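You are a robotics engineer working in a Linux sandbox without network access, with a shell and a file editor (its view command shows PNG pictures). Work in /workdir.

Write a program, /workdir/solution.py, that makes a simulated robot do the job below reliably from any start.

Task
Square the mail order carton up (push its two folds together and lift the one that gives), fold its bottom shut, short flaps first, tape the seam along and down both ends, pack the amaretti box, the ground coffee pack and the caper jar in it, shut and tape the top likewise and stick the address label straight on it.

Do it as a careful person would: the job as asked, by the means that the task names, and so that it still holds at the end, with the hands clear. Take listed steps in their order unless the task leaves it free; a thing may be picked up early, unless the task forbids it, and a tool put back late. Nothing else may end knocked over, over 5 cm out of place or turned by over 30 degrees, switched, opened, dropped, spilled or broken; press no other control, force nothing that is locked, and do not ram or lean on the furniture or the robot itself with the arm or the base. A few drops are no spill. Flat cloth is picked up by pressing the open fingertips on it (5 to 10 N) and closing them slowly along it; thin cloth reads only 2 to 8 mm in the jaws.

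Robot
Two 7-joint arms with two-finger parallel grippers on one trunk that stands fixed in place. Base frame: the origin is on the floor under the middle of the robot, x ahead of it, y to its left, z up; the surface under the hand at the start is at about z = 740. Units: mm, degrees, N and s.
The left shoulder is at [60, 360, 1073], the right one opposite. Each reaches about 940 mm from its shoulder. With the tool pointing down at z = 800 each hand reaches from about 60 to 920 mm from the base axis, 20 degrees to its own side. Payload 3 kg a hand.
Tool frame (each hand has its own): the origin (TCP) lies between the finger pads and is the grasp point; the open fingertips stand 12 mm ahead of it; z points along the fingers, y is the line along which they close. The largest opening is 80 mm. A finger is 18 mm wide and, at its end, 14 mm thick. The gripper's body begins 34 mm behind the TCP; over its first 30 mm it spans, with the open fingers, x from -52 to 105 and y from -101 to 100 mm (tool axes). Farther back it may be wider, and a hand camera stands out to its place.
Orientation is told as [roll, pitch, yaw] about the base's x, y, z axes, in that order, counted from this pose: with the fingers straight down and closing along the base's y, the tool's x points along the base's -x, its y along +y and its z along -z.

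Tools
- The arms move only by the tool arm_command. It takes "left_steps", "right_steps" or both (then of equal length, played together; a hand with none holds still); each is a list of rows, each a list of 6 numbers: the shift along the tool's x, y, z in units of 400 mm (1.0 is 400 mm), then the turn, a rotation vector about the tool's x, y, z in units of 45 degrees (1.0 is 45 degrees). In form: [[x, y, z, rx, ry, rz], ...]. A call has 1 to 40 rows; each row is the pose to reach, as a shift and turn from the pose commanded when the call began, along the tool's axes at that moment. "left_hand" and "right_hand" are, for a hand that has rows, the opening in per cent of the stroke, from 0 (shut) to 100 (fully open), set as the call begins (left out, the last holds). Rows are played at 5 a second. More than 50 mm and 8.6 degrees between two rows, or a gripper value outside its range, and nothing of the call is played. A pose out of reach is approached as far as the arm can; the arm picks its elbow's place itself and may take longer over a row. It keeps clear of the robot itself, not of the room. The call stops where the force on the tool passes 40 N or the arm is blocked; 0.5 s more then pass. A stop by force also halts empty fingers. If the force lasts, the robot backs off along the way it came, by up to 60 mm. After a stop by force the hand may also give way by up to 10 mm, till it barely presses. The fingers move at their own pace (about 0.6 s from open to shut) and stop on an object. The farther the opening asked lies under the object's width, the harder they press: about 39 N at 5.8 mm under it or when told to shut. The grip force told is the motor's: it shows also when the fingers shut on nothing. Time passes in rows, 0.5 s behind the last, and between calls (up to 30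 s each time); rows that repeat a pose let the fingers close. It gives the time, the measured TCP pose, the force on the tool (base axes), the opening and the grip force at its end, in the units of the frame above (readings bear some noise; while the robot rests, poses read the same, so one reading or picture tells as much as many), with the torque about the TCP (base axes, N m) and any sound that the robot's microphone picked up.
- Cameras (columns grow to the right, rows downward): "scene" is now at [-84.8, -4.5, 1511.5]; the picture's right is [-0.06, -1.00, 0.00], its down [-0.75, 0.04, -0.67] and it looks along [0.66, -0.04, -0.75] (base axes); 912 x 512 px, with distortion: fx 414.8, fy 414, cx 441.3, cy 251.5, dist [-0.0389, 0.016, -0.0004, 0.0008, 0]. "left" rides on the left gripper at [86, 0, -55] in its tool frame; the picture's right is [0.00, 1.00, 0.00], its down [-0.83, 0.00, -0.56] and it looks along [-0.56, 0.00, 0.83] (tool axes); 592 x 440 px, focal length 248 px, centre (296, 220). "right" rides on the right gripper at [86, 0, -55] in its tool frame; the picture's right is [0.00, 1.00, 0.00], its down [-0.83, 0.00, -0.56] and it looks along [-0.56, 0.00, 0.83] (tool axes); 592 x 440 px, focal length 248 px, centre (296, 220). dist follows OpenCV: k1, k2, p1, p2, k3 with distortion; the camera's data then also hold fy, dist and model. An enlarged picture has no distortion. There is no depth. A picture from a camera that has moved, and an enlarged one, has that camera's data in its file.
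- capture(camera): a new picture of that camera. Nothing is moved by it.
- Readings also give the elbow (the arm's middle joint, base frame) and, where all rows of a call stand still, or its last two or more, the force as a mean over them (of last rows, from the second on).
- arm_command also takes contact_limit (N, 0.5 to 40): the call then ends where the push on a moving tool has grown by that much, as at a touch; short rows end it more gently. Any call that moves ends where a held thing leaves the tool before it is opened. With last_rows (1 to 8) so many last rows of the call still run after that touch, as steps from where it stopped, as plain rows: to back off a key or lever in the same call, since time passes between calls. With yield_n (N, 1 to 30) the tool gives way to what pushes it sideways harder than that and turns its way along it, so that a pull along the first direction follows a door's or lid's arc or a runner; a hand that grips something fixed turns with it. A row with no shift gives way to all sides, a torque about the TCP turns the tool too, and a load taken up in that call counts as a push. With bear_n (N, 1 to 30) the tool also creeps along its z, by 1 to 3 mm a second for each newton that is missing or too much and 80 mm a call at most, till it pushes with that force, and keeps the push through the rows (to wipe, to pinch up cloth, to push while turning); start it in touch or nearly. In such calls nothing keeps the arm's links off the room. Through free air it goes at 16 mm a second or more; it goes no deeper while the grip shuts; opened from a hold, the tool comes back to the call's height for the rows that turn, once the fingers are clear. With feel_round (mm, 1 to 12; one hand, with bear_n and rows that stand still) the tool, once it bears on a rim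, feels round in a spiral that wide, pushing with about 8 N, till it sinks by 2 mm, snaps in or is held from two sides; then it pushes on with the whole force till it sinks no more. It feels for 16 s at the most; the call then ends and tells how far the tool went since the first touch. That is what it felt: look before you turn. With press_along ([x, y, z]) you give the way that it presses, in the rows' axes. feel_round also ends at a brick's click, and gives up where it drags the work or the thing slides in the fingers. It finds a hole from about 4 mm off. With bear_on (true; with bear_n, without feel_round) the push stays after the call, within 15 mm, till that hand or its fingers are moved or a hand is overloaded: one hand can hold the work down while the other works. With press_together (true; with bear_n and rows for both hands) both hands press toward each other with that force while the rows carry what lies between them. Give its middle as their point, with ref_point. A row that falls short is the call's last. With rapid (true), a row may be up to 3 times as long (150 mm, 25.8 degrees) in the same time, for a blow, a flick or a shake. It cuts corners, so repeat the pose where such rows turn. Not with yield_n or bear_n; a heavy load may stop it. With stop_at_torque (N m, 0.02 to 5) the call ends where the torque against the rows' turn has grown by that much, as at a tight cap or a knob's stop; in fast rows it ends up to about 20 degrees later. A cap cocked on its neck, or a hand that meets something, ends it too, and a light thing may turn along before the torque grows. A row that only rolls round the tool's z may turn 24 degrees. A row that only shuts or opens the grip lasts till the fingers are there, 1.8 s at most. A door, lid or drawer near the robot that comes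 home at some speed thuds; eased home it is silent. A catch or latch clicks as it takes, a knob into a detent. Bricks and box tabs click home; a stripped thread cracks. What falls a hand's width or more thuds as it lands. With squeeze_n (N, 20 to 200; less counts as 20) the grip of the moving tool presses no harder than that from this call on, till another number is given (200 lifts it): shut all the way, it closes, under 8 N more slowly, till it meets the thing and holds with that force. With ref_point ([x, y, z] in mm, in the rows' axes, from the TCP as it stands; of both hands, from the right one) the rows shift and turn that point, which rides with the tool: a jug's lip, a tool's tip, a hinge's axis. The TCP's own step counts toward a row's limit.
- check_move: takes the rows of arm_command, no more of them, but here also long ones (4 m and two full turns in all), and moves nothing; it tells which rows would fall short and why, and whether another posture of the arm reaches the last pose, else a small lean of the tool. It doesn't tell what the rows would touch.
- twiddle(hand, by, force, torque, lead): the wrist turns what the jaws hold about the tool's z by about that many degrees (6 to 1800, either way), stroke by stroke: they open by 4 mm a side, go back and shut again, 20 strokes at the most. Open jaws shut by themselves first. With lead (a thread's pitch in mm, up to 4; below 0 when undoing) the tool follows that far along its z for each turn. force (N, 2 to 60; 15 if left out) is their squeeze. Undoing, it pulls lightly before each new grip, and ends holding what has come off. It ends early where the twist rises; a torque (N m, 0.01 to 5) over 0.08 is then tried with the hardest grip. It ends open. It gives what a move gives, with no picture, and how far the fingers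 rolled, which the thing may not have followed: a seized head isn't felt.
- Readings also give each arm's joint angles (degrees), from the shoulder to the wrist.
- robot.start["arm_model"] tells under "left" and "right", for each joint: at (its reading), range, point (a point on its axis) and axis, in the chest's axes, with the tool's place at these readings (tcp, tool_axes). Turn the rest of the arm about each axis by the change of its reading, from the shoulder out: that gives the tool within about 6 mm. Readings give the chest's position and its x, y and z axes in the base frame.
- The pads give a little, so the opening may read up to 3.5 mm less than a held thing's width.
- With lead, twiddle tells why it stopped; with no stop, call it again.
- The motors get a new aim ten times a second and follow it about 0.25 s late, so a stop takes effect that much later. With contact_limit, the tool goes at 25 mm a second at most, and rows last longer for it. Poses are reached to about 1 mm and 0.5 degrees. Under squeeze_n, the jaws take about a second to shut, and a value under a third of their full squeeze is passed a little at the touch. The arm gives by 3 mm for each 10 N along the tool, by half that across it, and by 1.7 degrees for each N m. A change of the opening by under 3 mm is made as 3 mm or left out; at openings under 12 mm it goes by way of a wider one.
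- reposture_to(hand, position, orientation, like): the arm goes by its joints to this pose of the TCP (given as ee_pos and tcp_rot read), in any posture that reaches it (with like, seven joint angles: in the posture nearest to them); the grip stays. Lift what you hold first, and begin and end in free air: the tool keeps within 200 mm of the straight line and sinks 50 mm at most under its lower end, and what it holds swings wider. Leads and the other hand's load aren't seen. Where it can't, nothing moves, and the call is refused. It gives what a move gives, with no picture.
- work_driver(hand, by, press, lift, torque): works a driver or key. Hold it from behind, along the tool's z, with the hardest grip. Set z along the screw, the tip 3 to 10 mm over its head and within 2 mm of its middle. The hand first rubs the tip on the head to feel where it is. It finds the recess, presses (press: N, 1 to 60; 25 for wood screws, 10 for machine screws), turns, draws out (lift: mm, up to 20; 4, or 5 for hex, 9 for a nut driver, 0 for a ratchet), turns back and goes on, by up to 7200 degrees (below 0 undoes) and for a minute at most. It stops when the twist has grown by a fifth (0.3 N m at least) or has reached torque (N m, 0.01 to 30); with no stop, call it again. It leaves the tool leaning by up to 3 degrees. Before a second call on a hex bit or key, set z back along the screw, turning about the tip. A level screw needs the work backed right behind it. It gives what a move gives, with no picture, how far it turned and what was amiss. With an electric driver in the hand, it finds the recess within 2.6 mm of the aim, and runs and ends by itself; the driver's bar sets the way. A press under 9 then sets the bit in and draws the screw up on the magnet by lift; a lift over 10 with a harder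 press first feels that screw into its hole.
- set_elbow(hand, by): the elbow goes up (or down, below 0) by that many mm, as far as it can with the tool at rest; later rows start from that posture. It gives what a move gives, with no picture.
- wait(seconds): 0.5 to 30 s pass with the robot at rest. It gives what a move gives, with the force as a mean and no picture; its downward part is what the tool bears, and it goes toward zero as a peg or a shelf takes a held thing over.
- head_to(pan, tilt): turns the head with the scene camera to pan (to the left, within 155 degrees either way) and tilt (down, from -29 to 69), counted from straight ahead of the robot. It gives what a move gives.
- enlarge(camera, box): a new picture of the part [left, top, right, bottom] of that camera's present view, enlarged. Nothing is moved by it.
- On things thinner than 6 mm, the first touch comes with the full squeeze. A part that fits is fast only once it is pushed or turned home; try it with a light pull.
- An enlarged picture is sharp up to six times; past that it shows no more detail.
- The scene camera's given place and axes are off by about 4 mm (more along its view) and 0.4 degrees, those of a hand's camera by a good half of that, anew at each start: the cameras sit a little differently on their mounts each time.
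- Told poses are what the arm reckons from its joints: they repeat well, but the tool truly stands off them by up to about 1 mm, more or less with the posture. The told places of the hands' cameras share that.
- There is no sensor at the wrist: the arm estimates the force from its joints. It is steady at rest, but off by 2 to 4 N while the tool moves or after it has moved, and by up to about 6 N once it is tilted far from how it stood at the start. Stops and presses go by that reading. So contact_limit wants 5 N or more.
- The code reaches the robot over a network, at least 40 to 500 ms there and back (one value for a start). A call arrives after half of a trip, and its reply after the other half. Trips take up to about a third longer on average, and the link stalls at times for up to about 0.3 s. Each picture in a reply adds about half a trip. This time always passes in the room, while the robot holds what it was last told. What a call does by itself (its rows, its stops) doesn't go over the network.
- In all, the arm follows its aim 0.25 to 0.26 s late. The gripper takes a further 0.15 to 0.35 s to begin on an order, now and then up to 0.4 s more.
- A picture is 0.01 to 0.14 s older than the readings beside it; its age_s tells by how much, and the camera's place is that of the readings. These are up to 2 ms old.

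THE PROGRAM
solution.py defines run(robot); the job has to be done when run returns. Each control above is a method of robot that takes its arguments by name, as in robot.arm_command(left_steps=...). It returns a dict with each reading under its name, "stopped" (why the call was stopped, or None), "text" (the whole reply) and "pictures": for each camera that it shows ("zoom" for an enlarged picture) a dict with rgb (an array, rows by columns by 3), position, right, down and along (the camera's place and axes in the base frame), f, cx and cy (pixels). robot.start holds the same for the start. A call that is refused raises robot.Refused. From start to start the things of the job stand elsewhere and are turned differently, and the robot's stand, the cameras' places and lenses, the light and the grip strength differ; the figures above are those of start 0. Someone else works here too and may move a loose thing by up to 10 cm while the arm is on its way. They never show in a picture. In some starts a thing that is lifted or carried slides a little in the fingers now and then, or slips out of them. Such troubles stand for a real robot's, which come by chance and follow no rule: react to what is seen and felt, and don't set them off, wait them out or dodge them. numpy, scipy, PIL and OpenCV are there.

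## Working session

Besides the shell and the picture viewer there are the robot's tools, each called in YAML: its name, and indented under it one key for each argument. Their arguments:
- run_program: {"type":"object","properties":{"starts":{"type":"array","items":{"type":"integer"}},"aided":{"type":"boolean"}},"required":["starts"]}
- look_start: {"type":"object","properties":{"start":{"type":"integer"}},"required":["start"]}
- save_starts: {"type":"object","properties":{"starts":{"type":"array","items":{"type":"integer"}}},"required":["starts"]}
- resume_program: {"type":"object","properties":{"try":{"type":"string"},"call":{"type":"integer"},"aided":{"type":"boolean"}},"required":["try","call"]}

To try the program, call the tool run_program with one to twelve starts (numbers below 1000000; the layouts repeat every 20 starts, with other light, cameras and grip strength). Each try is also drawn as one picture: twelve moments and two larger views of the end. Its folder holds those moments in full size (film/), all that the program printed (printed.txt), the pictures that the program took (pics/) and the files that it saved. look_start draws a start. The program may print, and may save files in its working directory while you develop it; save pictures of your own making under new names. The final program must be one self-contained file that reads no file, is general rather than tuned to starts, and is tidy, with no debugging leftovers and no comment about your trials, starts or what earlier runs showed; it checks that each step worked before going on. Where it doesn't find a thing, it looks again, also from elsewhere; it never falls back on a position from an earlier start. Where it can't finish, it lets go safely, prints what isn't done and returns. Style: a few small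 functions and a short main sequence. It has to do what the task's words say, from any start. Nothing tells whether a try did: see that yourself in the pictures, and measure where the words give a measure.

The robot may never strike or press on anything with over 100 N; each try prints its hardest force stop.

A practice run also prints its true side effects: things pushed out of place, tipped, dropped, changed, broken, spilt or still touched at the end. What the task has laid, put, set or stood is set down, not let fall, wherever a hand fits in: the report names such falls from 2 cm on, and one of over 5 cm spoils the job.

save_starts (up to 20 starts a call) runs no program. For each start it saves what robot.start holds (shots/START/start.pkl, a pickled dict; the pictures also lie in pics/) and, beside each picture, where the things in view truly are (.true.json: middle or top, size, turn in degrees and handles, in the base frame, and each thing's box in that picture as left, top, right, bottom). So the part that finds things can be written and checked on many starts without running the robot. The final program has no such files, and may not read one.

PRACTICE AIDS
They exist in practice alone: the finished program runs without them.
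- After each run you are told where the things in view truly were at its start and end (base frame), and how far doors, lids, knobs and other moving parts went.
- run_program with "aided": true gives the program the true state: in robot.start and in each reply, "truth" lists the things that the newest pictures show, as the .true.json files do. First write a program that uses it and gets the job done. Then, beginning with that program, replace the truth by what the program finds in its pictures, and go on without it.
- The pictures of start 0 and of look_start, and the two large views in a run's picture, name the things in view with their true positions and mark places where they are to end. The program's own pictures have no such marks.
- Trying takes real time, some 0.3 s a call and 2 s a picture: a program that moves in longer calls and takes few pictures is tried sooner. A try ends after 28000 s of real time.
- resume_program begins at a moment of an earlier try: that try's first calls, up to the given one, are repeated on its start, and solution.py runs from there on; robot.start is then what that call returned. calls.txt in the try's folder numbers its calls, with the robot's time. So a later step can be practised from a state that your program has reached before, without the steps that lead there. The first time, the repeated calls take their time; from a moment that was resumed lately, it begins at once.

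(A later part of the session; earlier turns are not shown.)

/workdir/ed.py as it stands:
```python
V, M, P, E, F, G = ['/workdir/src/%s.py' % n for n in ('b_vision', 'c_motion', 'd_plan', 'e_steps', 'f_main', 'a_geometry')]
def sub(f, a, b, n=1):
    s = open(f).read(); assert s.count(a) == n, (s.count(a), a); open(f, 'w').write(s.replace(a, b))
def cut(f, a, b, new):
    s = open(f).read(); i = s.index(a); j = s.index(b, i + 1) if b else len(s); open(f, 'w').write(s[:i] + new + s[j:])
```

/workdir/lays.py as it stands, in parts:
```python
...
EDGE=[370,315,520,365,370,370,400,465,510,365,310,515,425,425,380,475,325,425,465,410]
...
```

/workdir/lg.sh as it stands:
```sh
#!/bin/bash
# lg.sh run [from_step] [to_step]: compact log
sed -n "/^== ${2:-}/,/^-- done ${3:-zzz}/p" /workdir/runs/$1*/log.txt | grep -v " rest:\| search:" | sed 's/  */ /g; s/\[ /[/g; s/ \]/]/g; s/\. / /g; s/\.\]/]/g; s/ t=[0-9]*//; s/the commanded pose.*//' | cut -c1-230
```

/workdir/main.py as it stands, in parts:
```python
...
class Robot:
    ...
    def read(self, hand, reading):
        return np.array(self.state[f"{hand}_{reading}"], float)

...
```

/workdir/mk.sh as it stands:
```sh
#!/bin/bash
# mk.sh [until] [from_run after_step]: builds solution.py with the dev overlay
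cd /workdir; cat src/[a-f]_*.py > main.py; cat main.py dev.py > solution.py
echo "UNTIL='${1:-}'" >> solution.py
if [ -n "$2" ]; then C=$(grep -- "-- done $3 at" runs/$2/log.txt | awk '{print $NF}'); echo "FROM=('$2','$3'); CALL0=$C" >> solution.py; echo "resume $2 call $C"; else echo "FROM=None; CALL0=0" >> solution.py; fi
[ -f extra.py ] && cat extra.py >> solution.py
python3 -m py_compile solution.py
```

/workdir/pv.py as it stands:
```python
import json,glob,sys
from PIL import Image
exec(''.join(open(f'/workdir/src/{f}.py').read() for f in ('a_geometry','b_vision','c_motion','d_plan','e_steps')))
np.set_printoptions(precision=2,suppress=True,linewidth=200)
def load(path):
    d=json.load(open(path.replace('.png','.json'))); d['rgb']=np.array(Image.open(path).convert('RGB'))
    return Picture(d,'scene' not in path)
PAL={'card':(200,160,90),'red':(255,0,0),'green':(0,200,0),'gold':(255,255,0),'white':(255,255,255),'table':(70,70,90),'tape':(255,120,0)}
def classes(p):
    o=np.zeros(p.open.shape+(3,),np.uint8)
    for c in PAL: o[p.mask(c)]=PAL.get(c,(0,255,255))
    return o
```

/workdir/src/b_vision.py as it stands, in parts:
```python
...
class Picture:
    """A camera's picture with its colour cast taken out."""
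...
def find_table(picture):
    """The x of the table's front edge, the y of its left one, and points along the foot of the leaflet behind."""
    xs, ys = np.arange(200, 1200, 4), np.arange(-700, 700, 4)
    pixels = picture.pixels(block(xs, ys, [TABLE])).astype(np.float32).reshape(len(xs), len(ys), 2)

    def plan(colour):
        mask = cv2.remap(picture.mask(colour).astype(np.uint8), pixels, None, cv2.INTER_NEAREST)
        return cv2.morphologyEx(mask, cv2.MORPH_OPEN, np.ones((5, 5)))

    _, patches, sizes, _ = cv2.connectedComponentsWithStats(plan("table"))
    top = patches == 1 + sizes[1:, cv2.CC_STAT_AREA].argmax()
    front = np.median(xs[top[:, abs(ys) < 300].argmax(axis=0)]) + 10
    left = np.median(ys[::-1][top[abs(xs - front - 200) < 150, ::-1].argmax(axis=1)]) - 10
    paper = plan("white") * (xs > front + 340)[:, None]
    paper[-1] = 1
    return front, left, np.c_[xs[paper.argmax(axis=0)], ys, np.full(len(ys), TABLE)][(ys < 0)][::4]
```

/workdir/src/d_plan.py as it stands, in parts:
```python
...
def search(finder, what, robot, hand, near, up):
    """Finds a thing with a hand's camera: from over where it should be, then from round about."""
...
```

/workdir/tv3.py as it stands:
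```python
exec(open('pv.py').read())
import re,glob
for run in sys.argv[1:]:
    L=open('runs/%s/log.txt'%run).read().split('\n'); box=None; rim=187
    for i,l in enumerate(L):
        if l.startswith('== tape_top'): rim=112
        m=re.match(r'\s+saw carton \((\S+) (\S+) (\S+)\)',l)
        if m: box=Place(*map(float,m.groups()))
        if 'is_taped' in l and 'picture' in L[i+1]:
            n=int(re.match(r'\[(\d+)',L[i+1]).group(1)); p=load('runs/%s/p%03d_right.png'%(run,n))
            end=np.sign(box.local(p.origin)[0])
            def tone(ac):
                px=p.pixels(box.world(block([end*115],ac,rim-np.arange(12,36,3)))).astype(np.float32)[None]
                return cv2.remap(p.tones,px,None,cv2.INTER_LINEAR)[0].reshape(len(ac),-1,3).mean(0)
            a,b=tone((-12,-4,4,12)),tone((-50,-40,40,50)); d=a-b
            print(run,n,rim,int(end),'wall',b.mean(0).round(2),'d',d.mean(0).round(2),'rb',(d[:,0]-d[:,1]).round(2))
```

```bash
cd /workdir; cat > /tmp/e.py <<'EOF'
from ed import *
sub(V,"front = np.median(xs[top[:, abs(ys) < 300].argmax(axis=0)]) + 10","front = np.percentile(xs[top[:, top.any(axis=0)].argmax(axis=0)], 20) + 10")
EOF
python3 -c "exec(open('/tmp/e.py').read())"; cat lays.py | head -20; cat > /tmp/t.py <<'EOF'
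exec(open('pv.py').read())
import pickle,os,re
from lays import EDGE
for d in sorted(glob.glob('shots/*'),key=lambda s:int(s.split('/')[1])):
    s=int(d.split('/')[1]); st=pickle.load(open(d+'/start.pkl','rb'))
    p=Picture(st['pictures']['scene'],False); f,l,leaf=find_table(p)
    print(s,int(f-EDGE[s%20]),int(l),end=' | ')
print()
for f in sorted(glob.glob('runs/06*/p003_scene.png')):
    s=int(re.search(r'start(\d+)',f).group(1)); fr,l,leaf=find_table(load(f)); print(s,int(fr-EDGE[s%20]),int(l),end=' | ')
EOF
python3 /tmp/t.py
```

```text
import json,glob,numpy as np
EDGE=[370,315,520,365,370,370,400,465,510,365,310,515,425,425,380,475,325,425,465,410]
def layout(s):
    T={}
    for f in glob.glob(f'/workdir/shots/{s}/pics/*.true.json'):
        for t in json.load(open(f))['things']: T[t['name']]=t
    try: T.update(json.load(open(f'/workdir/runs/013_start{s}/truth.json')))
    except Exception: pass
    return T
if __name__=='__main__':
  for s in range(20):
    T=layout(s); o='%2d e%d '%(s,EDGE[s])
    t=T.get('mail order carton')
    if t:
        a=np.radians(t['yaw']); o+='C(%d,%d,%d) '%(t['centre'][0]+75*np.cos(a),t['centre'][1]+75*np.sin(a),t['yaw']+90)
    for n,k in [('amaretti box','A'),('ground coffee pack','K'),('caper jar','J'),('label feeder','F'),('red tape gun','G'),('carton leaflet','L')]:
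        if n in T: o+='%s(%d,%d,%d) '%(k,*T[n]['centre'][:2],T[n]['yaw'])
    print(o)
  print([ (k,v) for k,v in layout(0).items() if 'wall' in k or 'inside' in k or 'leaf' in k or 'gun' in k])
0 0 470 | 1 3 318 | 2 -2 510 | 3 1 418 | 4 4 426 | 5 4 526 | 6 -6 422 | 7 13 422 | 8 0 414 | 9 5 466 | 10 -4 502 | 11 -5 322 | 12 -3 370 | 13 -3 470 | 14 2 426 | 15 3 366 | 16 -3 418 | 17 1 462 | 18 5 434 | 19 4 426 | 
0 0 470 | 1 -1 318 | 2 -6 510 | 3 1 418 | 1 -1 318 | 4 0 426 | 5 4 526 | 6 -2 422 | 2 -6 510 | 5 4 526 | 10 -4 510 | 7 9 422 | 8 0 414 | 9 1 466 | 
```

```bash
cd /workdir; rm -f extra.py; ./mk.sh
```

```text
(no output)
```

run_program:
  starts: [7,11,12,13,14,15,16,17]
  aided: true

```text
start 7: the program ran to its end; ended at 143 s after 69 calls; force stops 0; side effects: none; picture: runs/070_start7/film.png
truly, at the start (base frame, mm): mail order carton middle [644.0, -203.0, 742.0], turned -105.0 degrees; amaretti box middle [533.0, 12.0, 765.0], turned -36.0 degrees; mail order carton inside top [596.0, -191.0, 818.0], turned -105.0 degrees; ground coffee pack middle [675.0, 82.0, 762.0], turned -115.0 degrees; caper jar middle [771.0, 145.0, 770.0], turned -119.0 degrees; address label middle [791.0, -21.0, 815.0], turned -81.0 degrees; mail order carton back bottom flap middle [515.0, -324.0, 751.0], turned to 0.0 degrees (shut 90.0, open 0.0); mail order carton back wall middle [606.0, -348.0, 751.0], turned to 178.0 degrees (shut 90.0, open 0.0); mail order carton front bottom flap middle [553.0, -179.0, 742.0], turned to 0.0 degrees (shut 90.0, open 0.0); mail order carton left bottom flap middle [566.0, -146.0, 748.0], turned to 0.0 degrees (shut 90.0, open 0.0); mail order carton left wall middle [653.0, -169.0, 748.0], turned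 to 2.0 degrees (shut 90.0, open 0.0); mail order carton back top flap middle [696.0, -372.0, 751.0], turned to 0.0 degrees (shut 90.0, open 0.0); label feeder middle [816.0, -17.0, 777.0], turned -81.0 degrees; mail order carton front top flap middle [734.0, -227.0, 742.0], turned to 0.0 degrees (shut 90.0, open 0.0); mail order carton left top flap middle [740.0, -192.0, 748.0], turned to 0.0 degrees (shut 90.0, open 0.0)
truly, at the end (base frame, mm): mail order carton middle [599.0, -214.0, 742.0], turned -97.0 degrees; amaretti box middle [580.0, 220.0, 765.0], turned 0.0 degrees; mail order carton inside top [550.0, -207.0, 818.0], turned -97.0 degrees; ground coffee pack middle [675.0, 82.0, 762.0], turned -115.0 degrees; caper jar middle [771.0, 145.0, 770.0], turned -119.0 degrees; address label middle [791.0, -21.0, 815.0], turned -81.0 degrees; mail order carton right bottom flap middle [486.0, -386.0, 744.0], turned to -0.0 degrees (shut 90.0, open 0.0); mail order carton back bottom flap middle [486.0, -350.0, 751.0], turned to 0.0 degrees (shut 90.0, open 0.0); mail order carton right wall middle [575.0, -397.0, 744.0], turned to 2.0 degrees (shut 90.0, open 0.0); mail order carton back wall middle [579.0, -362.0, 751.0], turned to 178.0 degrees (shut 90.0, open 0.0)
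truly, parts that move: mail order carton back bottom flap turns from 90 (shut) to 0 (open) degrees: 0 at the start, 0 to 0 on the way, 0 at the end; mail order carton back wall turns from 90 (shut) to 0 (open) degrees: 178 at the start, 178 to 178 on the way, 178 at the end; mail order carton front bottom flap turns from 90 (shut) to 0 (open) degrees: 0 at the start, 0 to 0 on the way, 0 at the end; mail order carton left bottom flap turns from 90 (shut) to 0 (open) degrees: 0 at the start, 0 to 0 on the way, 0 at the end; mail order carton left wall turns from 90 (shut) to 0 (open) degrees: 2 at the start, 2 to 2 on the way, 2 at the end; mail order carton back top flap turns from 90 (shut) to 0 (open) degrees: 0 at the start, 0 to 0 on the way, 0 at the end; mail order carton front top flap turns from 90 (shut) to 0 (open) degrees: 0 at the start, 0 to 0 on the way, 0 at the end; mail order carton left top flap turns from 90 (shut) to 0 (open) degrees: 0 at the start, 0 to 0 on the way, 0 at the end
open_carton: the carton fell flat again
open_carton: the carton fell flat again
open_carton: the carton fell flat again
FAILED in open_carton call 68 Trouble(Trouble('the carton fell flat again'))
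clock 141.8 real 99 s

start 11: the program ran to its end; ended at 510 s after 223 calls; force stops 0; side effects: none; picture: runs/070_start11/film.png
truly, at the start (base frame, mm): mail order carton middle [765.0, -346.0, 742.0], turned -116.0 degrees; amaretti box middle [632.0, 7.0, 765.0], turned 84.0 degrees; mail order carton inside top [721.0, -324.0, 818.0], turned -116.0 degrees; ground coffee pack middle [734.0, -74.0, 762.0], turned -1.0 degrees; caper jar middle [759.0, 24.0, 770.0], turned 147.0 degrees; address label middle [896.0, -59.0, 815.0], turned -88.0 degrees; mail order carton back bottom flap middle [615.0, -440.0, 751.0], turned to 0.0 degrees (shut 90.0, open 0.0); mail order carton right bottom flap middle [604.0, -473.0, 744.0], turned to -0.0 degrees (shut 90.0, open 0.0); mail order carton front bottom flap middle [681.0, -305.0, 742.0], turned to 0.0 degrees (shut 90.0, open 0.0); label feeder middle [922.0, -58.0, 777.0], turned -88.0 degrees; mail order carton left bottom flap middle [700.0, -275.0, 748.0], turned to 0.0 degrees (shut 90.0, open 0.0); mail order carton back wall middle [700.0, -481.0, 751.0], turned to 178.0 degrees (shut 90.0, open 0.0)
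truly, at the end (base frame, mm): mail order carton middle [614.0, -43.0, 871.0], turned -175.0 degrees; amaretti box middle [700.0, 161.0, 765.0], turned 90.0 degrees; mail order carton inside top [621.0, -119.0, 921.0], turned -175.0 degrees; ground coffee pack middle [577.0, 221.0, 762.0], turned 0.0 degrees; caper jar middle [580.0, 128.0, 770.0], turned 106.0 degrees; address label middle [896.0, -59.0, 815.0], turned -88.0 degrees
truly, parts that move: mail order carton back bottom flap turns from 90 (shut) to 0 (open) degrees: 0 at the start, -11.8 to 89.5 on the way, 52.7 at the end; mail order carton right bottom flap turns from 90 (shut) to 0 (open) degrees: -0 at the start, -0 to 171.2 on the way, 89.7 at the end; mail order carton front bottom flap turns from 90 (shut) to 0 (open) degrees: 0 at the start, -2.2 to 89.7 on the way, 52.8 at the end; mail order carton left bottom flap turns from 90 (shut) to 0 (open) degrees: 0 at the start, 0 to 172 on the way, 90.9 at the end; mail order carton back wall turns from 90 (shut) to 0 (open) degrees: 178 at the start, 45 to 178 on the way, 92.6 at the end; mail order carton left wall turns from 90 (shut) to 0 (open) degrees: 2 at the start, 2 to 135 on the way, 87.4 at the end; mail order carton back top flap turns from 90 (shut) to 0 (open) degrees: 0 at the start, -0.6 to 1.5 on the way, 1 at the end; mail order carton front top flap turns from 90 (shut) to 0 (open) degrees: 0 at the start, 0 to 2.1 on the way, 1.6 at the end
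tape_bottom: a pose is out of reach
tape_bottom: a pose is out of reach
tape_bottom: a pose is out of reach
FAILED in tape_bottom call 222 Trouble(OutOfReach('a pose is out of reach'))
clock 509.6 real 404 s

start 12: the program ran to its end; ended at 1071 s after 494 calls; force stops 0; side effects: amaretti box was let fall 2 cm into its place; ground coffee pack was let fall 3 cm into its place; picture: runs/070_start12/film.png
truly, at the start (base frame, mm): mail order carton middle [727.0, -216.0, 742.0], turned -99.0 degrees; amaretti box middle [489.0, 8.0, 765.0], turned -25.0 degrees; mail order carton inside top [678.0, -208.0, 818.0], turned -99.0 degrees; ground coffee pack middle [653.0, -42.0, 762.0], turned -174.0 degrees; caper jar middle [524.0, 216.0, 770.0], turned -8.0 degrees; address label middle [792.0, 17.0, 815.0], turned -113.0 degrees; mail order carton back bottom flap middle [610.0, -349.0, 751.0], turned to 0.0 degrees (shut 90.0, open 0.0); mail order carton right bottom flap middle [608.0, -384.0, 744.0], turned to -0.0 degrees (shut 90.0, open 0.0); mail order carton front bottom flap middle [634.0, -201.0, 742.0], turned to 0.0 degrees (shut 90.0, open 0.0); mail order carton back wall middle [702.0, -364.0, 751.0], turned to 178.0 degrees (shut 90.0, open 0.0); mail order carton left bottom flap middle [643.0, -167.0, 748.0], turned to 0.0 degrees (shut 90.0, open 0.0); label feeder middle [816.0, 7.0, 777.0], turned -113.0 degrees; red tape gun middle [615.0, -594.0, 769.0], turned 17.0 degrees; mail order carton left wall middle [732.0, -181.0, 748.0], turned to 2.0 degrees (shut 90.0, open 0.0); mail order carton back top flap middle [795.0, -379.0, 751.0], turned to 0.0 degrees (shut 90.0, open 0.0)
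truly, at the end (base frame, mm): mail order carton middle [544.0, -100.0, 797.0], turned 14.0 degrees; amaretti box middle [510.0, -176.0, 772.0], turned -165.0 degrees; mail order carton inside top [564.0, -175.0, 748.0], turned 14.0 degrees; ground coffee pack middle [618.0, -145.0, 770.0], turned -166.0 degrees; caper jar middle [584.0, -217.0, 773.0], turned -43.0 degrees; address label middle [573.0, -208.0, 855.0], turned -75.0 degrees; red tape gun middle [618.0, -590.0, 769.0], turned 18.0 degrees; mail order carton back top flap middle [579.0, -211.0, 853.0], turned to 90.1 degrees (shut 90.0, open 0.0); mail order carton left top flap middle [495.0, -191.0, 849.0], turned to 89.8 degrees (shut 90.0, open 0.0)
truly, parts that move: mail order carton back bottom flap turns from 90 (shut) to 0 (open) degrees: 0 at the start, -13.7 to 90.3 on the way, 90 at the end; mail order carton right bottom flap turns from 90 (shut) to 0 (open) degrees: -0 at the start, -0.5 to 172 on the way, 89.7 at the end; mail order carton front bottom flap turns from 90 (shut) to 0 (open) degrees: 0 at the start, -2.1 to 90.5 on the way, 90 at the end; mail order carton back wall turns from 90 (shut) to 0 (open) degrees: 178 at the start, 45 to 178 on the way, 92.6 at the end; mail order carton left bottom flap turns from 90 (shut) to 0 (open) degrees: 0 at the start, 0 to 171.2 on the way, 89.7 at the end; mail order carton left wall turns from 90 (shut) to 0 (open) degrees: 2 at the start, 2 to 135 on the way, 87.4 at the end; mail order carton back top flap turns from 90 (shut) to 0 (open) degrees: 0 at the start, -104.3 to 90.3 on the way, 90.1 at the end; mail order carton front top flap turns from 90 (shut) to 0 (open) degrees: 0 at the start, -104.7 to 90.3 on the way, 90.2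 at the end
reached stick_label call 494
clock 1070.9 real 1113 s

start 13: the program ran to its end; ended at 1028 s after 448 calls; force stops 0; side effects: amaretti box was let fall 3 cm into its place; ground coffee pack was let fall 3 cm into its place; picture: runs/070_start13/film.png
truly, at the start (base frame, mm): mail order carton middle [733.0, -137.0, 742.0], turned -95.0 degrees; amaretti box middle [487.0, 154.0, 765.0], turned -95.0 degrees; mail order carton inside top [684.0, -132.0, 818.0], turned -95.0 degrees; ground coffee pack middle [496.0, 27.0, 762.0], turned -168.0 degrees; caper jar middle [575.0, 182.0, 770.0], turned 153.0 degrees; address label middle [751.0, 91.0, 815.0], turned -107.0 degrees; mail order carton back bottom flap middle [627.0, -278.0, 751.0], turned to 0.0 degrees (shut 90.0, open 0.0); mail order carton right bottom flap middle [628.0, -313.0, 744.0], turned to -0.0 degrees (shut 90.0, open 0.0); mail order carton back wall middle [720.0, -286.0, 751.0], turned to 178.0 degrees (shut 90.0, open 0.0); mail order carton front bottom flap middle [640.0, -129.0, 742.0], turned to 0.0 degrees (shut 90.0, open 0.0); mail order carton left bottom flap middle [647.0, -94.0, 748.0], turned to 0.0 degrees (shut 90.0, open 0.0); mail order carton left wall middle [736.0, -102.0, 748.0], turned to 2.0 degrees (shut 90.0, open 0.0); label feeder middle [776.0, 84.0, 777.0], turned -107.0 degrees; mail order carton back top flap middle [814.0, -294.0, 751.0], turned to 0.0 degrees (shut 90.0, open 0.0); red tape gun middle [608.0, -618.0, 769.0], turned 9.0 degrees
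truly, at the end (base frame, mm): mail order carton middle [524.0, -89.0, 797.0], turned 14.0 degrees; amaretti box middle [485.0, -162.0, 772.0], turned -167.0 degrees; mail order carton inside top [542.0, -163.0, 748.0], turned 14.0 degrees; ground coffee pack middle [597.0, -135.0, 770.0], turned -167.0 degrees; caper jar middle [556.0, -209.0, 773.0], turned 116.0 degrees; address label middle [547.0, -200.0, 855.0], turned -76.0 degrees; red tape gun middle [611.0, -615.0, 769.0], turned 10.0 degrees; mail order carton back top flap middle [558.0, -199.0, 853.0], turned to 90.2 degrees (shut 90.0, open 0.0)
truly, parts that move: mail order carton back bottom flap turns from 90 (shut) to 0 (open) degrees: 0 at the start, -19.1 to 90.3 on the way, 90 at the end; mail order carton right bottom flap turns from 90 (shut) to 0 (open) degrees: -0 at the start, -0 to 172 on the way, 89.7 at the end; mail order carton back wall turns from 90 (shut) to 0 (open) degrees: 178 at the start, 45 to 178 on the way, 92.5 at the end; mail order carton front bottom flap turns from 90 (shut) to 0 (open) degrees: 0 at the start, -2.2 to 90.4 on the way, 90 at the end; mail order carton left bottom flap turns from 90 (shut) to 0 (open) degrees: 0 at the start, -0.3 to 172 on the way, 89.7 at the end; mail order carton left wall turns from 90 (shut) to 0 (open) degrees: 2 at the start, 2 to 135 on the way, 87.5 at the end; mail order carton back top flap turns from 90 (shut) to 0 (open) degrees: 0 at the start, -104.2 to 90.3 on the way, 90.2 at the end; mail order carton front top flap turns from 90 (shut) to 0 (open) degrees: 0 at the start, -103.5 to 90.3 on the way, 90.2 at the end
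reached stick_label call 448
clock 1028.0 real 1077 s

start 14: the program ran to its end; ended at 1208 s after 484 calls; force stops 0; side effects: none; picture: runs/070_start14/film.png
truly, at the start (base frame, mm): mail order carton middle [602.0, -172.0, 742.0], turned -82.0 degrees; amaretti box middle [418.0, 40.0, 765.0], turned -80.0 degrees; mail order carton inside top [552.0, -178.0, 818.0], turned -82.0 degrees; ground coffee pack middle [526.0, 114.0, 762.0], turned 87.0 degrees; caper jar middle [555.0, 215.0, 770.0], turned 151.0 degrees; address label middle [638.0, 88.0, 815.0], turned -90.0 degrees; mail order carton back wall middle [621.0, -320.0, 751.0], turned to 178.0 degrees (shut 90.0, open 0.0); mail order carton back bottom flap middle [528.0, -333.0, 751.0], turned to 0.0 degrees (shut 90.0, open 0.0); mail order carton back top flap middle [714.0, -308.0, 751.0], turned to 0.0 degrees (shut 90.0, open 0.0); mail order carton left wall middle [597.0, -137.0, 748.0], turned to 2.0 degrees (shut 90.0, open 0.0); mail order carton front bottom flap middle [509.0, -184.0, 742.0], turned to 0.0 degrees (shut 90.0, open 0.0); mail order carton front top flap middle [695.0, -160.0, 742.0], turned to 0.0 degrees (shut 90.0, open 0.0); mail order carton left bottom flap middle [508.0, -149.0, 748.0], turned to 0.0 degrees (shut 90.0, open 0.0); mail order carton left top flap middle [686.0, -125.0, 748.0], turned to 0.0 degrees (shut 90.0, open 0.0); label feeder middle [664.0, 88.0, 777.0], turned -90.0 degrees; carton leaflet middle [903.0, -138.0, 873.0], turned -101.0 degrees
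truly, at the end (base frame, mm): mail order carton middle [499.0, -96.0, 797.0], turned 21.0 degrees; amaretti box middle [476.0, -172.0, 772.0], turned -160.0 degrees; mail order carton inside top [526.0, -168.0, 748.0], turned 21.0 degrees; ground coffee pack middle [578.0, -131.0, 770.0], turned -161.0 degrees; caper jar middle [556.0, -209.0, 773.0], turned 119.0 degrees; address label middle [543.0, -199.0, 855.0], turned -69.0 degrees; red tape gun middle [630.0, -613.0, 769.0], turned 9.0 degrees; mail order carton back top flap middle [546.0, -202.0, 853.0], turned to 90.2 degrees (shut 90.0, open 0.0); mail order carton left top flap middle [460.0, -191.0, 849.0], turned to 89.9 degrees (shut 90.0, open 0.0)
truly, parts that move: mail order carton back wall turns from 90 (shut) to 0 (open) degrees: 178 at the start, 45 to 178 on the way, 92.5 at the end; mail order carton back bottom flap turns from 90 (shut) to 0 (open) degrees: 0 at the start, -12.2 to 90.3 on the way, 90 at the end; mail order carton back top flap turns from 90 (shut) to 0 (open) degrees: 0 at the start, -104.5 to 90.3 on the way, 90.2 at the end; mail order carton left wall turns from 90 (shut) to 0 (open) degrees: 2 at the start, 2 to 135 on the way, 87.5 at the end; mail order carton front bottom flap turns from 90 (shut) to 0 (open) degrees: 0 at the start, -2.1 to 90.4 on the way, 90 at the end; mail order carton front top flap turns from 90 (shut) to 0 (open) degrees: 0 at the start, -104.2 to 90.3 on the way, 90.2 at the end; mail order carton left bottom flap turns from 90 (shut) to 0 (open) degrees: 0 at the start, -0.5 to 172 on the way, 89.7 at the end; mail order carton left top flap turns from 90 (shut) to 0 (open) degrees: 0 at the start, -1.5 to 113.2 on the way, 89.9 at the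 end
reached stick_label call 484
clock 1207.8 real 1225 s

start 15: the program ran to its end; ended at 914 s after 444 calls; force stops 0; side effects: none; picture: runs/070_start15/film.png
truly, at the start (base frame, mm): mail order carton middle [650.0, -230.0, 742.0], turned -101.0 degrees; amaretti box middle [532.0, 176.0, 765.0], turned -118.0 degrees; mail order carton inside top [601.0, -221.0, 818.0], turned -101.0 degrees; ground coffee pack middle [687.0, 156.0, 762.0], turned -42.0 degrees; caper jar middle [663.0, -14.0, 770.0], turned -112.0 degrees; address label middle [787.0, 11.0, 815.0], turned -83.0 degrees; mail order carton back bottom flap middle [530.0, -360.0, 751.0], turned to 0.0 degrees (shut 90.0, open 0.0); mail order carton front bottom flap middle [558.0, -213.0, 742.0], turned to 0.0 degrees (shut 90.0, open 0.0); mail order carton right bottom flap middle [527.0, -395.0, 744.0], turned to -0.0 degrees (shut 90.0, open 0.0); mail order carton left bottom flap middle [568.0, -179.0, 748.0], turned to 0.0 degrees (shut 90.0, open 0.0); mail order carton back wall middle [622.0, -378.0, 751.0], turned to 178.0 degrees (shut 90.0, open 0.0); mail order carton left wall middle [657.0, -196.0, 748.0], turned to 2.0 degrees (shut 90.0, open 0.0); mail order carton back top flap middle [714.0, -395.0, 751.0], turned to 0.0 degrees (shut 90.0, open 0.0); mail order carton front top flap middle [742.0, -248.0, 742.0], turned to 0.0 degrees (shut 90.0, open 0.0); mail order carton left top flap middle [745.0, -213.0, 748.0], turned to 0.0 degrees (shut 90.0, open 0.0); label feeder middle [813.0, 14.0, 777.0], turned -83.0 degrees
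truly, at the end (base frame, mm): mail order carton middle [560.0, -64.0, 871.0], turned -167.0 degrees; amaretti box middle [532.0, 176.0, 765.0], turned -118.0 degrees; mail order carton inside top [577.0, -139.0, 921.0], turned -167.0 degrees; ground coffee pack middle [687.0, 156.0, 762.0], turned -42.0 degrees; caper jar middle [760.0, 280.0, 770.0], turned -64.0 degrees; address label middle [787.0, 11.0, 815.0], turned -83.0 degrees; mail order carton back wall middle [588.0, -215.0, 871.0], turned to 92.5 degrees (shut 90.0, open 0.0); mail order carton back bottom flap middle [580.0, -178.0, 927.0], turned to 90.1 degrees (shut 90.0, open 0.0); mail order carton right bottom flap middle [503.0, -158.0, 923.0], turned to 91.0 degrees (shut 90.0, open 0.0); red tape gun middle [688.0, -702.0, 769.0], turned 9.0 degrees
truly, parts that move: mail order carton back bottom flap turns from 90 (shut) to 0 (open) degrees: 0 at the start, -12.4 to 90.2 on the way, 90.1 at the end; mail order carton front bottom flap turns from 90 (shut) to 0 (open) degrees: 0 at the start, -2.1 to 90.3 on the way, 90.3 at the end; mail order carton right bottom flap turns from 90 (shut) to 0 (open) degrees: -0 at the start, -0.7 to 172 on the way, 91 at the end; mail order carton left bottom flap turns from 90 (shut) to 0 (open) degrees: 0 at the start, -0.1 to 169.5 on the way, 90 at the end; mail order carton back wall turns from 90 (shut) to 0 (open) degrees: 178 at the start, 45 to 178 on the way, 92.5 at the end; mail order carton left wall turns from 90 (shut) to 0 (open) degrees: 2 at the start, 2 to 135 on the way, 87.5 at the end; mail order carton back top flap turns from 90 (shut) to 0 (open) degrees: 0 at the start, -0.5 to 1.9 on the way, 1.1 at the end; mail order carton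 front top flap turns from 90 (shut) to 0 (open) degrees: 0 at the start, 0 to 2.1 on the way, 1.5 at the end
open_carton: the carton fell flat again
tape_bottom: the tape does not cover the seam and both ends
tape_bottom: the tape does not cover the seam and both ends
tape_bottom: the tape does not cover the seam and both ends
FAILED in tape_bottom call 443 Trouble(Trouble('the tape does not cover the seam and both ends'))
clock 913.9 real 958 s

start 16: the program ran to its end; ended at 856 s after 423 calls; force stops 0; side effects: none; picture: runs/070_start16/film.png
truly, at the start (base frame, mm): mail order carton middle [541.0, -184.0, 742.0], turned -94.0 degrees; amaretti box middle [386.0, 125.0, 765.0], turned -93.0 degrees; mail order carton inside top [491.0, -181.0, 818.0], turned -94.0 degrees; ground coffee pack middle [515.0, 138.0, 762.0], turned 112.0 degrees; caper jar middle [569.0, 9.0, 770.0], turned 91.0 degrees; address label middle [640.0, 144.0, 815.0], turned -110.0 degrees; label feeder middle [665.0, 135.0, 777.0], turned -110.0 degrees; mail order carton back wall middle [531.0, -334.0, 751.0], turned to 178.0 degrees (shut 90.0, open 0.0); mail order carton back bottom flap middle [437.0, -328.0, 751.0], turned to 0.0 degrees (shut 90.0, open 0.0); mail order carton back top flap middle [624.0, -340.0, 751.0], turned to 0.0 degrees (shut 90.0, open 0.0); mail order carton front bottom flap middle [447.0, -178.0, 742.0], turned to 0.0 degrees (shut 90.0, open 0.0); mail order carton left wall middle [543.0, -149.0, 748.0], turned to 2.0 degrees (shut 90.0, open 0.0); mail order carton left bottom flap middle [453.0, -143.0, 748.0], turned to 0.0 degrees (shut 90.0, open 0.0); mail order carton front top flap middle [634.0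, -191.0, 742.0], turned to 0.0 degrees (shut 90.0, open 0.0); mail order carton left top flap middle [633.0, -155.0, 748.0], turned to 0.0 degrees (shut 90.0, open 0.0); red tape gun middle [565.0, -654.0, 769.0], turned 14.0 degrees
truly, at the end (base frame, mm): mail order carton middle [538.0, -90.0, 871.0], turned -164.0 degrees; amaretti box middle [386.0, 125.0, 765.0], turned -93.0 degrees; mail order carton inside top [558.0, -163.0, 921.0], turned -164.0 degrees; ground coffee pack middle [515.0, 138.0, 762.0], turned 112.0 degrees; caper jar middle [584.0, 310.0, 770.0], turned 133.0 degrees; address label middle [640.0, 144.0, 815.0], turned -110.0 degrees; red tape gun middle [569.0, -650.0, 769.0], turned 13.0 degrees; mail order carton back wall middle [573.0, -239.0, 871.0], turned to 92.5 degrees (shut 90.0, open 0.0); mail order carton back bottom flap middle [563.0, -202.0, 927.0], turned to 90.2 degrees (shut 90.0, open 0.0); mail order carton right bottom flap middle [485.0, -186.0, 923.0], turned to 90.4 degrees (shut 90.0, open 0.0); mail order carton right wall middle [448.0, -195.0, 871.0], turned to 87.5 degrees (shut 90.0, open 0.0)
truly, parts that move: mail order carton back wall turns from 90 (shut) to 0 (open) degrees: 178 at the start, 45 to 178 on the way, 92.5 at the end; mail order carton back bottom flap turns from 90 (shut) to 0 (open) degrees: 0 at the start, -12.3 to 90.3 on the way, 90.2 at the end; mail order carton back top flap turns from 90 (shut) to 0 (open) degrees: 0 at the start, -0.4 to 1.7 on the way, 1 at the end; mail order carton front bottom flap turns from 90 (shut) to 0 (open) degrees: 0 at the start, -2.1 to 90.3 on the way, 90.3 at the end; mail order carton left wall turns from 90 (shut) to 0 (open) degrees: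 2 at the start, 2 to 135 on the way, 87.5 at the end; mail order carton left bottom flap turns from 90 (shut) to 0 (open) degrees: 0 at the start, 0 to 172 on the way, 90.7 at the end; mail order carton front top flap turns from 90 (shut) to 0 (open) degrees: 0 at the start, 0 to 1.8 on the way, 1.6 at the end; mail order carton left top flap turns from 90 (shut) to 0 (open) degrees: 0 at the start, -1.4 to 0 on the way, -1.3 at the end
tape_bottom: the tape does not cover the seam and both ends
tape_bottom: the tape does not cover the seam and both ends
tape_bottom: the tape does not cover the seam and both ends
FAILED in tape_bottom call 422 Trouble(Trouble('the tape does not cover the seam and both ends'))
clock 855.6 real 873 s

start 17: the program ran to its end; ended at 1303 s after 492 calls; force stops 0; side effects: amaretti box was let fall 3 cm into its place; ground coffee pack was let fall 3 cm into its place; picture: runs/070_start17/film.png
truly, at the start (base frame, mm): mail order carton middle [565.0, -227.0, 742.0], turned -71.0 degrees; amaretti box middle [486.0, 65.0, 765.0], turned 100.0 degrees; mail order carton inside top [518.0, -243.0, 818.0], turned -71.0 degrees; ground coffee pack middle [514.0, 263.0, 762.0], turned 57.0 degrees; caper jar middle [637.0, 212.0, 770.0], turned -33.0 degrees; address label middle [602.0, 64.0, 815.0], turned -120.0 degrees; mail order carton back bottom flap middle [524.0, -399.0, 751.0], turned to 0.0 degrees (shut 90.0, open 0.0); mail order carton back wall middle [613.0, -369.0, 751.0], turned to 178.0 degrees (shut 90.0, open 0.0); mail order carton front bottom flap middle [476.0, -257.0, 742.0], turned to 0.0 degrees (shut 90.0, open 0.0); mail order carton left bottom flap middle [469.0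, -222.0, 748.0], turned to 0.0 degrees (shut 90.0, open 0.0); mail order carton left wall middle [554.0, -194.0, 748.0], turned to 2.0 degrees (shut 90.0, open 0.0); label feeder middle [625.0, 51.0, 777.0], turned -120.0 degrees; mail order carton back top flap middle [702.0, -339.0, 751.0], turned to 0.0 degrees (shut 90.0, open 0.0); red tape gun middle [628.0, -569.0, 769.0], turned 32.0 degrees; mail order carton front top flap middle [654.0, -197.0, 742.0], turned to 0.0 degrees (shut 90.0, open 0.0); mail order carton left top flap middle [639.0, -165.0, 748.0], turned to 0.0 degrees (shut 90.0, open 0.0)
truly, at the end (base frame, mm): mail order carton middle [474.0, -135.0, 797.0], turned 24.0 degrees; amaretti box middle [452.0, -213.0, 772.0], turned 19.0 degrees; mail order carton inside top [505.0, -205.0, 748.0], turned 24.0 degrees; ground coffee pack middle [555.0, -168.0, 770.0], turned -160.0 degrees; caper jar middle [534.0, -246.0, 773.0], turned -50.0 degrees; address label middle [519.0, -235.0, 855.0], turned -66.0 degrees; red tape gun middle [626.0, -567.0, 769.0], turned 31.0 degrees; mail order carton left top flap middle [440.0, -232.0, 849.0], turned to 89.9 degrees (shut 90.0, open 0.0); mail order carton back top flap middle [527.0, -238.0, 853.0], turned to 90.2 degrees (shut 90.0, open 0.0); mail order carton back wall middle [542.0, -273.0, 797.0], turned to 92.6 degrees (shut 90.0, open 0.0); mail order carton left wall middle [406.0, -250.0, 797.0], turned to 87.4 degrees (shut 90.0, open 0.0)
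truly, parts that move: mail order carton back bottom flap turns from 90 (shut) to 0 (open) degrees: 0 at the start, -21.9 to 90.4 on the way, 90 at the end; mail order carton back wall turns from 90 (shut) to 0 (open) degrees: 178 at the start, 45 to 178 on the way, 92.6 at the end; mail order carton front bottom flap turns from 90 (shut) to 0 (open) degrees: 0 at the start, -2.1 to 90.4 on the way, 90 at the end; mail order carton left bottom flap turns from 90 (shut) to 0 (open) degrees: 0 at the start, 0 to 167.2 on the way, 89.7 at the end; mail order carton left wall turns from 90 (shut) to 0 (open) degrees: 2 at the start, 2 to 135 on the way, 87.4 at the end; mail order carton back top flap turns from 90 (shut) to 0 (open) degrees: 0 at the start, -104 to 90.3 on the way, 90.2 at the end; mail order carton front top flap turns from 90 (shut) to 0 (open) degrees: 0 at the start, -104.3 to 90.3 on the way, 90.2 at the end; mail order carton left top flap turns from 90 (shut) to 0 (open) degrees: 0 at the start, -2.4 to 110.1 on the way, 89.9 at the end
reached stick_label call 492
clock 1302.6 real 1291 s
```

```bash
cd /workdir; ./lg.sh 070_start7 open_carton | cut -c1-200 | head -30; python3 tv3.py 070_start15 070_start16 | cut -c1-130; grep -h "shows" runs/070_start15/log.txt runs/070_start16/log.txt | tr '\n' ' '; grep -B3 -m1 TROUBLE runs/070_start11/log.txt | cut -c1-220
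```

```text
== open_carton
[37] picture right bbf=0 btf=0 bw=178 fbf=0 ftf=0 lbf=0 ltf=0 lw=2 rbf=0 I[550.0, -207.0, 818.0] -97.0 
 saw carton (538.7 -259.8 82.3) [43.9] match 0.90
[39] picture right bbf=0 btf=0 bw=178 fbf=0 ftf=0 lbf=0 ltf=0 lw=2 rbf=0 I[550.0, -207.0, 818.0] -97.0 
 saw carton (588.7 -286.3 82.3) [5] match 0.98
!! TROUBLE <run_path>.Trouble: the carton fell flat again
[40] picture scene bbf=0 btf=0 bw=178 fbf=0 ftf=0 lbf=0 ltf=0 lw=2 rbf=0 I[550.0, -207.0, 818.0] -97.0 
[41] let_go:461 l p[450.6 419.6 1099.9] r[0 0 0] F[0.6 0.6 -1.2] T[-13 34 3] o74.7 g0 e1390 
[42] let_go:462 l p[450.3 420 1159.8] r[0 0 0] F[0 -0.5 -2.3] T[0 10 -5] o74.7 g0 e1387 
[43] let_go:461 r p[518.6 -259.3 1099.4] r[0 0 0] F[1.9 -1.9 0.2] T[29 9 4] o80.0 g0 e1399 
[44] let_go:462 r p[518.7 -259.8 1159.7] r[0 0 0] F[2.3 -1.2 0.6] T[17 18 -10] o80.0 g0 e1399 
[48] picture right bbf=0 btf=0 bw=178 fbf=0 ftf=0 lbf=0 ltf=0 lw=2 rbf=0 I[550.0, -207.0, 818.0] -97.0 
 saw carton (538.7 -259.3 81.7) [44.3] match 0.90
[50] picture right bbf=0 btf=0 bw=178 fbf=0 ftf=0 lbf=0 ltf=0 lw=2 rbf=0 I[550.0, -207.0, 818.0] -97.0 
 saw carton (589.0 -285.8 82.3) [4.8] match 0.98
!! TROUBLE <run_path>.Trouble: the carton fell flat again
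[51] picture scene bbf=0 btf=0 bw=178 fbf=0 ftf=0 lbf=0 ltf=0 lw=2 rbf=0 I[550.0, -207.0, 818.0] -97.0 
[52] let_go:461 l p[450.5 420 1099.6] r[0 0 0] F[0.4 -1.7 -0.5] T[9 1 3] o79.7 g0 e1389 
[53] let_go:462 l p[450.1 420.2 1159.9] r[0 0 0] F[-0.6 -0.8 -2.2] T[-12 0 -25] o79.7 g0 e1387 
[54] let_go:461 r p[518.7 -259.7 1099.8] r[0 0 0] F[2 -0.8 0.5] T[17 23 1] o80.0 g0 e1399 
[55] let_go:462 r p[518.8 -259.6 1159.8] r[0 0 0] F[2.4 -0.6 -0.5] T[19 20 -15] o80.0 g0 e1399 
[59] picture right bbf=0 btf=0 bw=178 fbf=0 ftf=0 lbf=0 ltf=0 lw=2 rbf=0 I[550.0, -207.0, 818.0] -97.0 
 saw carton (537.0 -257.8 82.3) [45.4] match 0.90
[61] picture right bbf=0 btf=0 bw=178 fbf=0 ftf=0 lbf=0 ltf=0 lw=2 rbf=0 I[550.0, -207.0, 818.0] -97.0 
 saw carton (589.0 -286.0 82.3) [5] match 0.97
!! TROUBLE <run_path>.Trouble: the carton fell flat again
[62] picture scene bbf=0 btf=0 bw=178 fbf=0 ftf=0 lbf=0 ltf=0 lw=2 rbf=0 I[550.0, -207.0, 818.0] -97.0 
[63] let_go:461 l p[450.3 420 1099.8] r[0 0 0] F[-0.1 0.2 -1] T[-13 -5 -15] o79.7 g0 e1390 
[64] let_go:462 l p[450.1 419.8 1160] r[0 0 0] F[0.4 0.4 -1.7] T[-6 18 -14] o79.7 g0 e1387 
[65] let_go:461 r p[516.4 -258.1 1099.3] r[0 0 0] F[0.9 -1.5 0.3] T[41 -2 -2] o80.0 g0 e1398 
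070_start15 228 187 -1 wall [ 0.2  -0.3   0.31] d [ 0.   -0.01 -0.06] rb [0.01 0.02 0.02 0.03 0.02 0.01 0.01 0.02]
070_start15 230 187 1 wall [ 0.26 -0.52 -0.37] d [ 0.2  -0.38 -0.14] rb [0.58 0.55 0.53 0.56 0.61 0.61 0.62 0.61]
070_start15 333 187 -1 wall [ 0.19 -0.29  0.37] d [ 0.   -0.   -0.01] rb [ 0.    0.    0.    0.01  0.02  0.02  0.01 -0.01]
070_start15 335 187 1 wall [ 0.26 -0.5  -0.33] d [ 0.21 -0.4  -0.13] rb [0.58 0.58 0.59 0.61 0.64 0.66 0.64 0.58]
070_start15 434 187 -1 wall [ 0.18 -0.29  0.39] d [ 0. -0. -0.] rb [ 0.02  0.01 -0.    0.    0.    0.    0.01  0.01]
070_start15 436 187 1 wall [ 0.26 -0.52 -0.34] d [ 0.21 -0.38 -0.1 ] rb [0.6  0.59 0.55 0.56 0.6  0.62 0.58 0.55]
070_start16 203 187 -1 wall [ 0.19 -0.29  0.4 ] d [ 0.01 -0.02  0.02] rb [ 0.17  0.06  0.01 -0.   -0.   -0.    0.   -0.  ]
070_start16 205 187 1 wall [ 0.32 -0.61 -0.47] d [ 0.15 -0.09 -0.04] rb [0.3  0.24 0.23 0.24 0.24 0.24 0.23 0.2 ]
070_start16 306 187 -1 wall [ 0.19 -0.29  0.41] d [ 0.   -0.01  0.01] rb [ 0.1   0.02  0.    0.   -0.   -0.   -0.   -0.  ]
070_start16 308 187 1 wall [ 0.34 -0.64 -0.49] d [ 0.15 -0.07 -0.04] rb [0.28 0.24 0.21 0.21 0.22 0.22 0.2  0.17]
070_start16 413 187 -1 wall [ 0.18 -0.29  0.43] d [ 0.01 -0.02  0.03] rb [ 0.18  0.07  0.   -0.   -0.   -0.01 -0.01 -0.01]
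070_start16 415 187 1 wall [ 0.33 -0.63 -0.47] d [ 0.13  0.01 -0.02] rb [0.14 0.12 0.12 0.13 0.13 0.13 0.1  0.06]
   shows red 1.00 (10)    shows tape 1.00 (82)    shows tape 1.00 (82)    shows tape 0.77 (63)    shows red 1.00 (10)    shows tape 1.00 (82)    shows tape 1.00 (82)    shows tape 0.78 (64)    shows red 1.00 (10)    shows tape 1.00 (82)    shows tape 1.00 (82)    shows tape 0.79 (65)    shows red 1.00 (10)    shows tape 1.00 (82)    shows tape 1.00 (82)    shows tape 0.84 (69)    shows red 1.00 (10)    shows tape 1.00 (82)    shows tape 1.00 (82)    shows tape 0.85 (70)    shows red 1.00 (10)    shows tape 1.00 (82)    shows tape 1.00 (82)    shows tape 0.87 (71) [167] picture right bbf=89 btf=1 bw=92 fbf=89 ftf=1 lbf=94 ltf=-1 lw=87 rbf=94 I[622.0, -116.0, 921.0] -176.0 
   saw tape gun (917.1 -662.1 2.1)  err 1.1 -1.1 1.1 match 0.90
[168] take_gun:1015 t=390 r p[ 839.6 -662.1  974.8] r[  0 -11   2] F[-0.5  0.3 -1.2] T[-8 -7  8] o51.5 g0 e1117  
!! TROUBLE <run_path>.OutOfReach: a pose is out of reach
```

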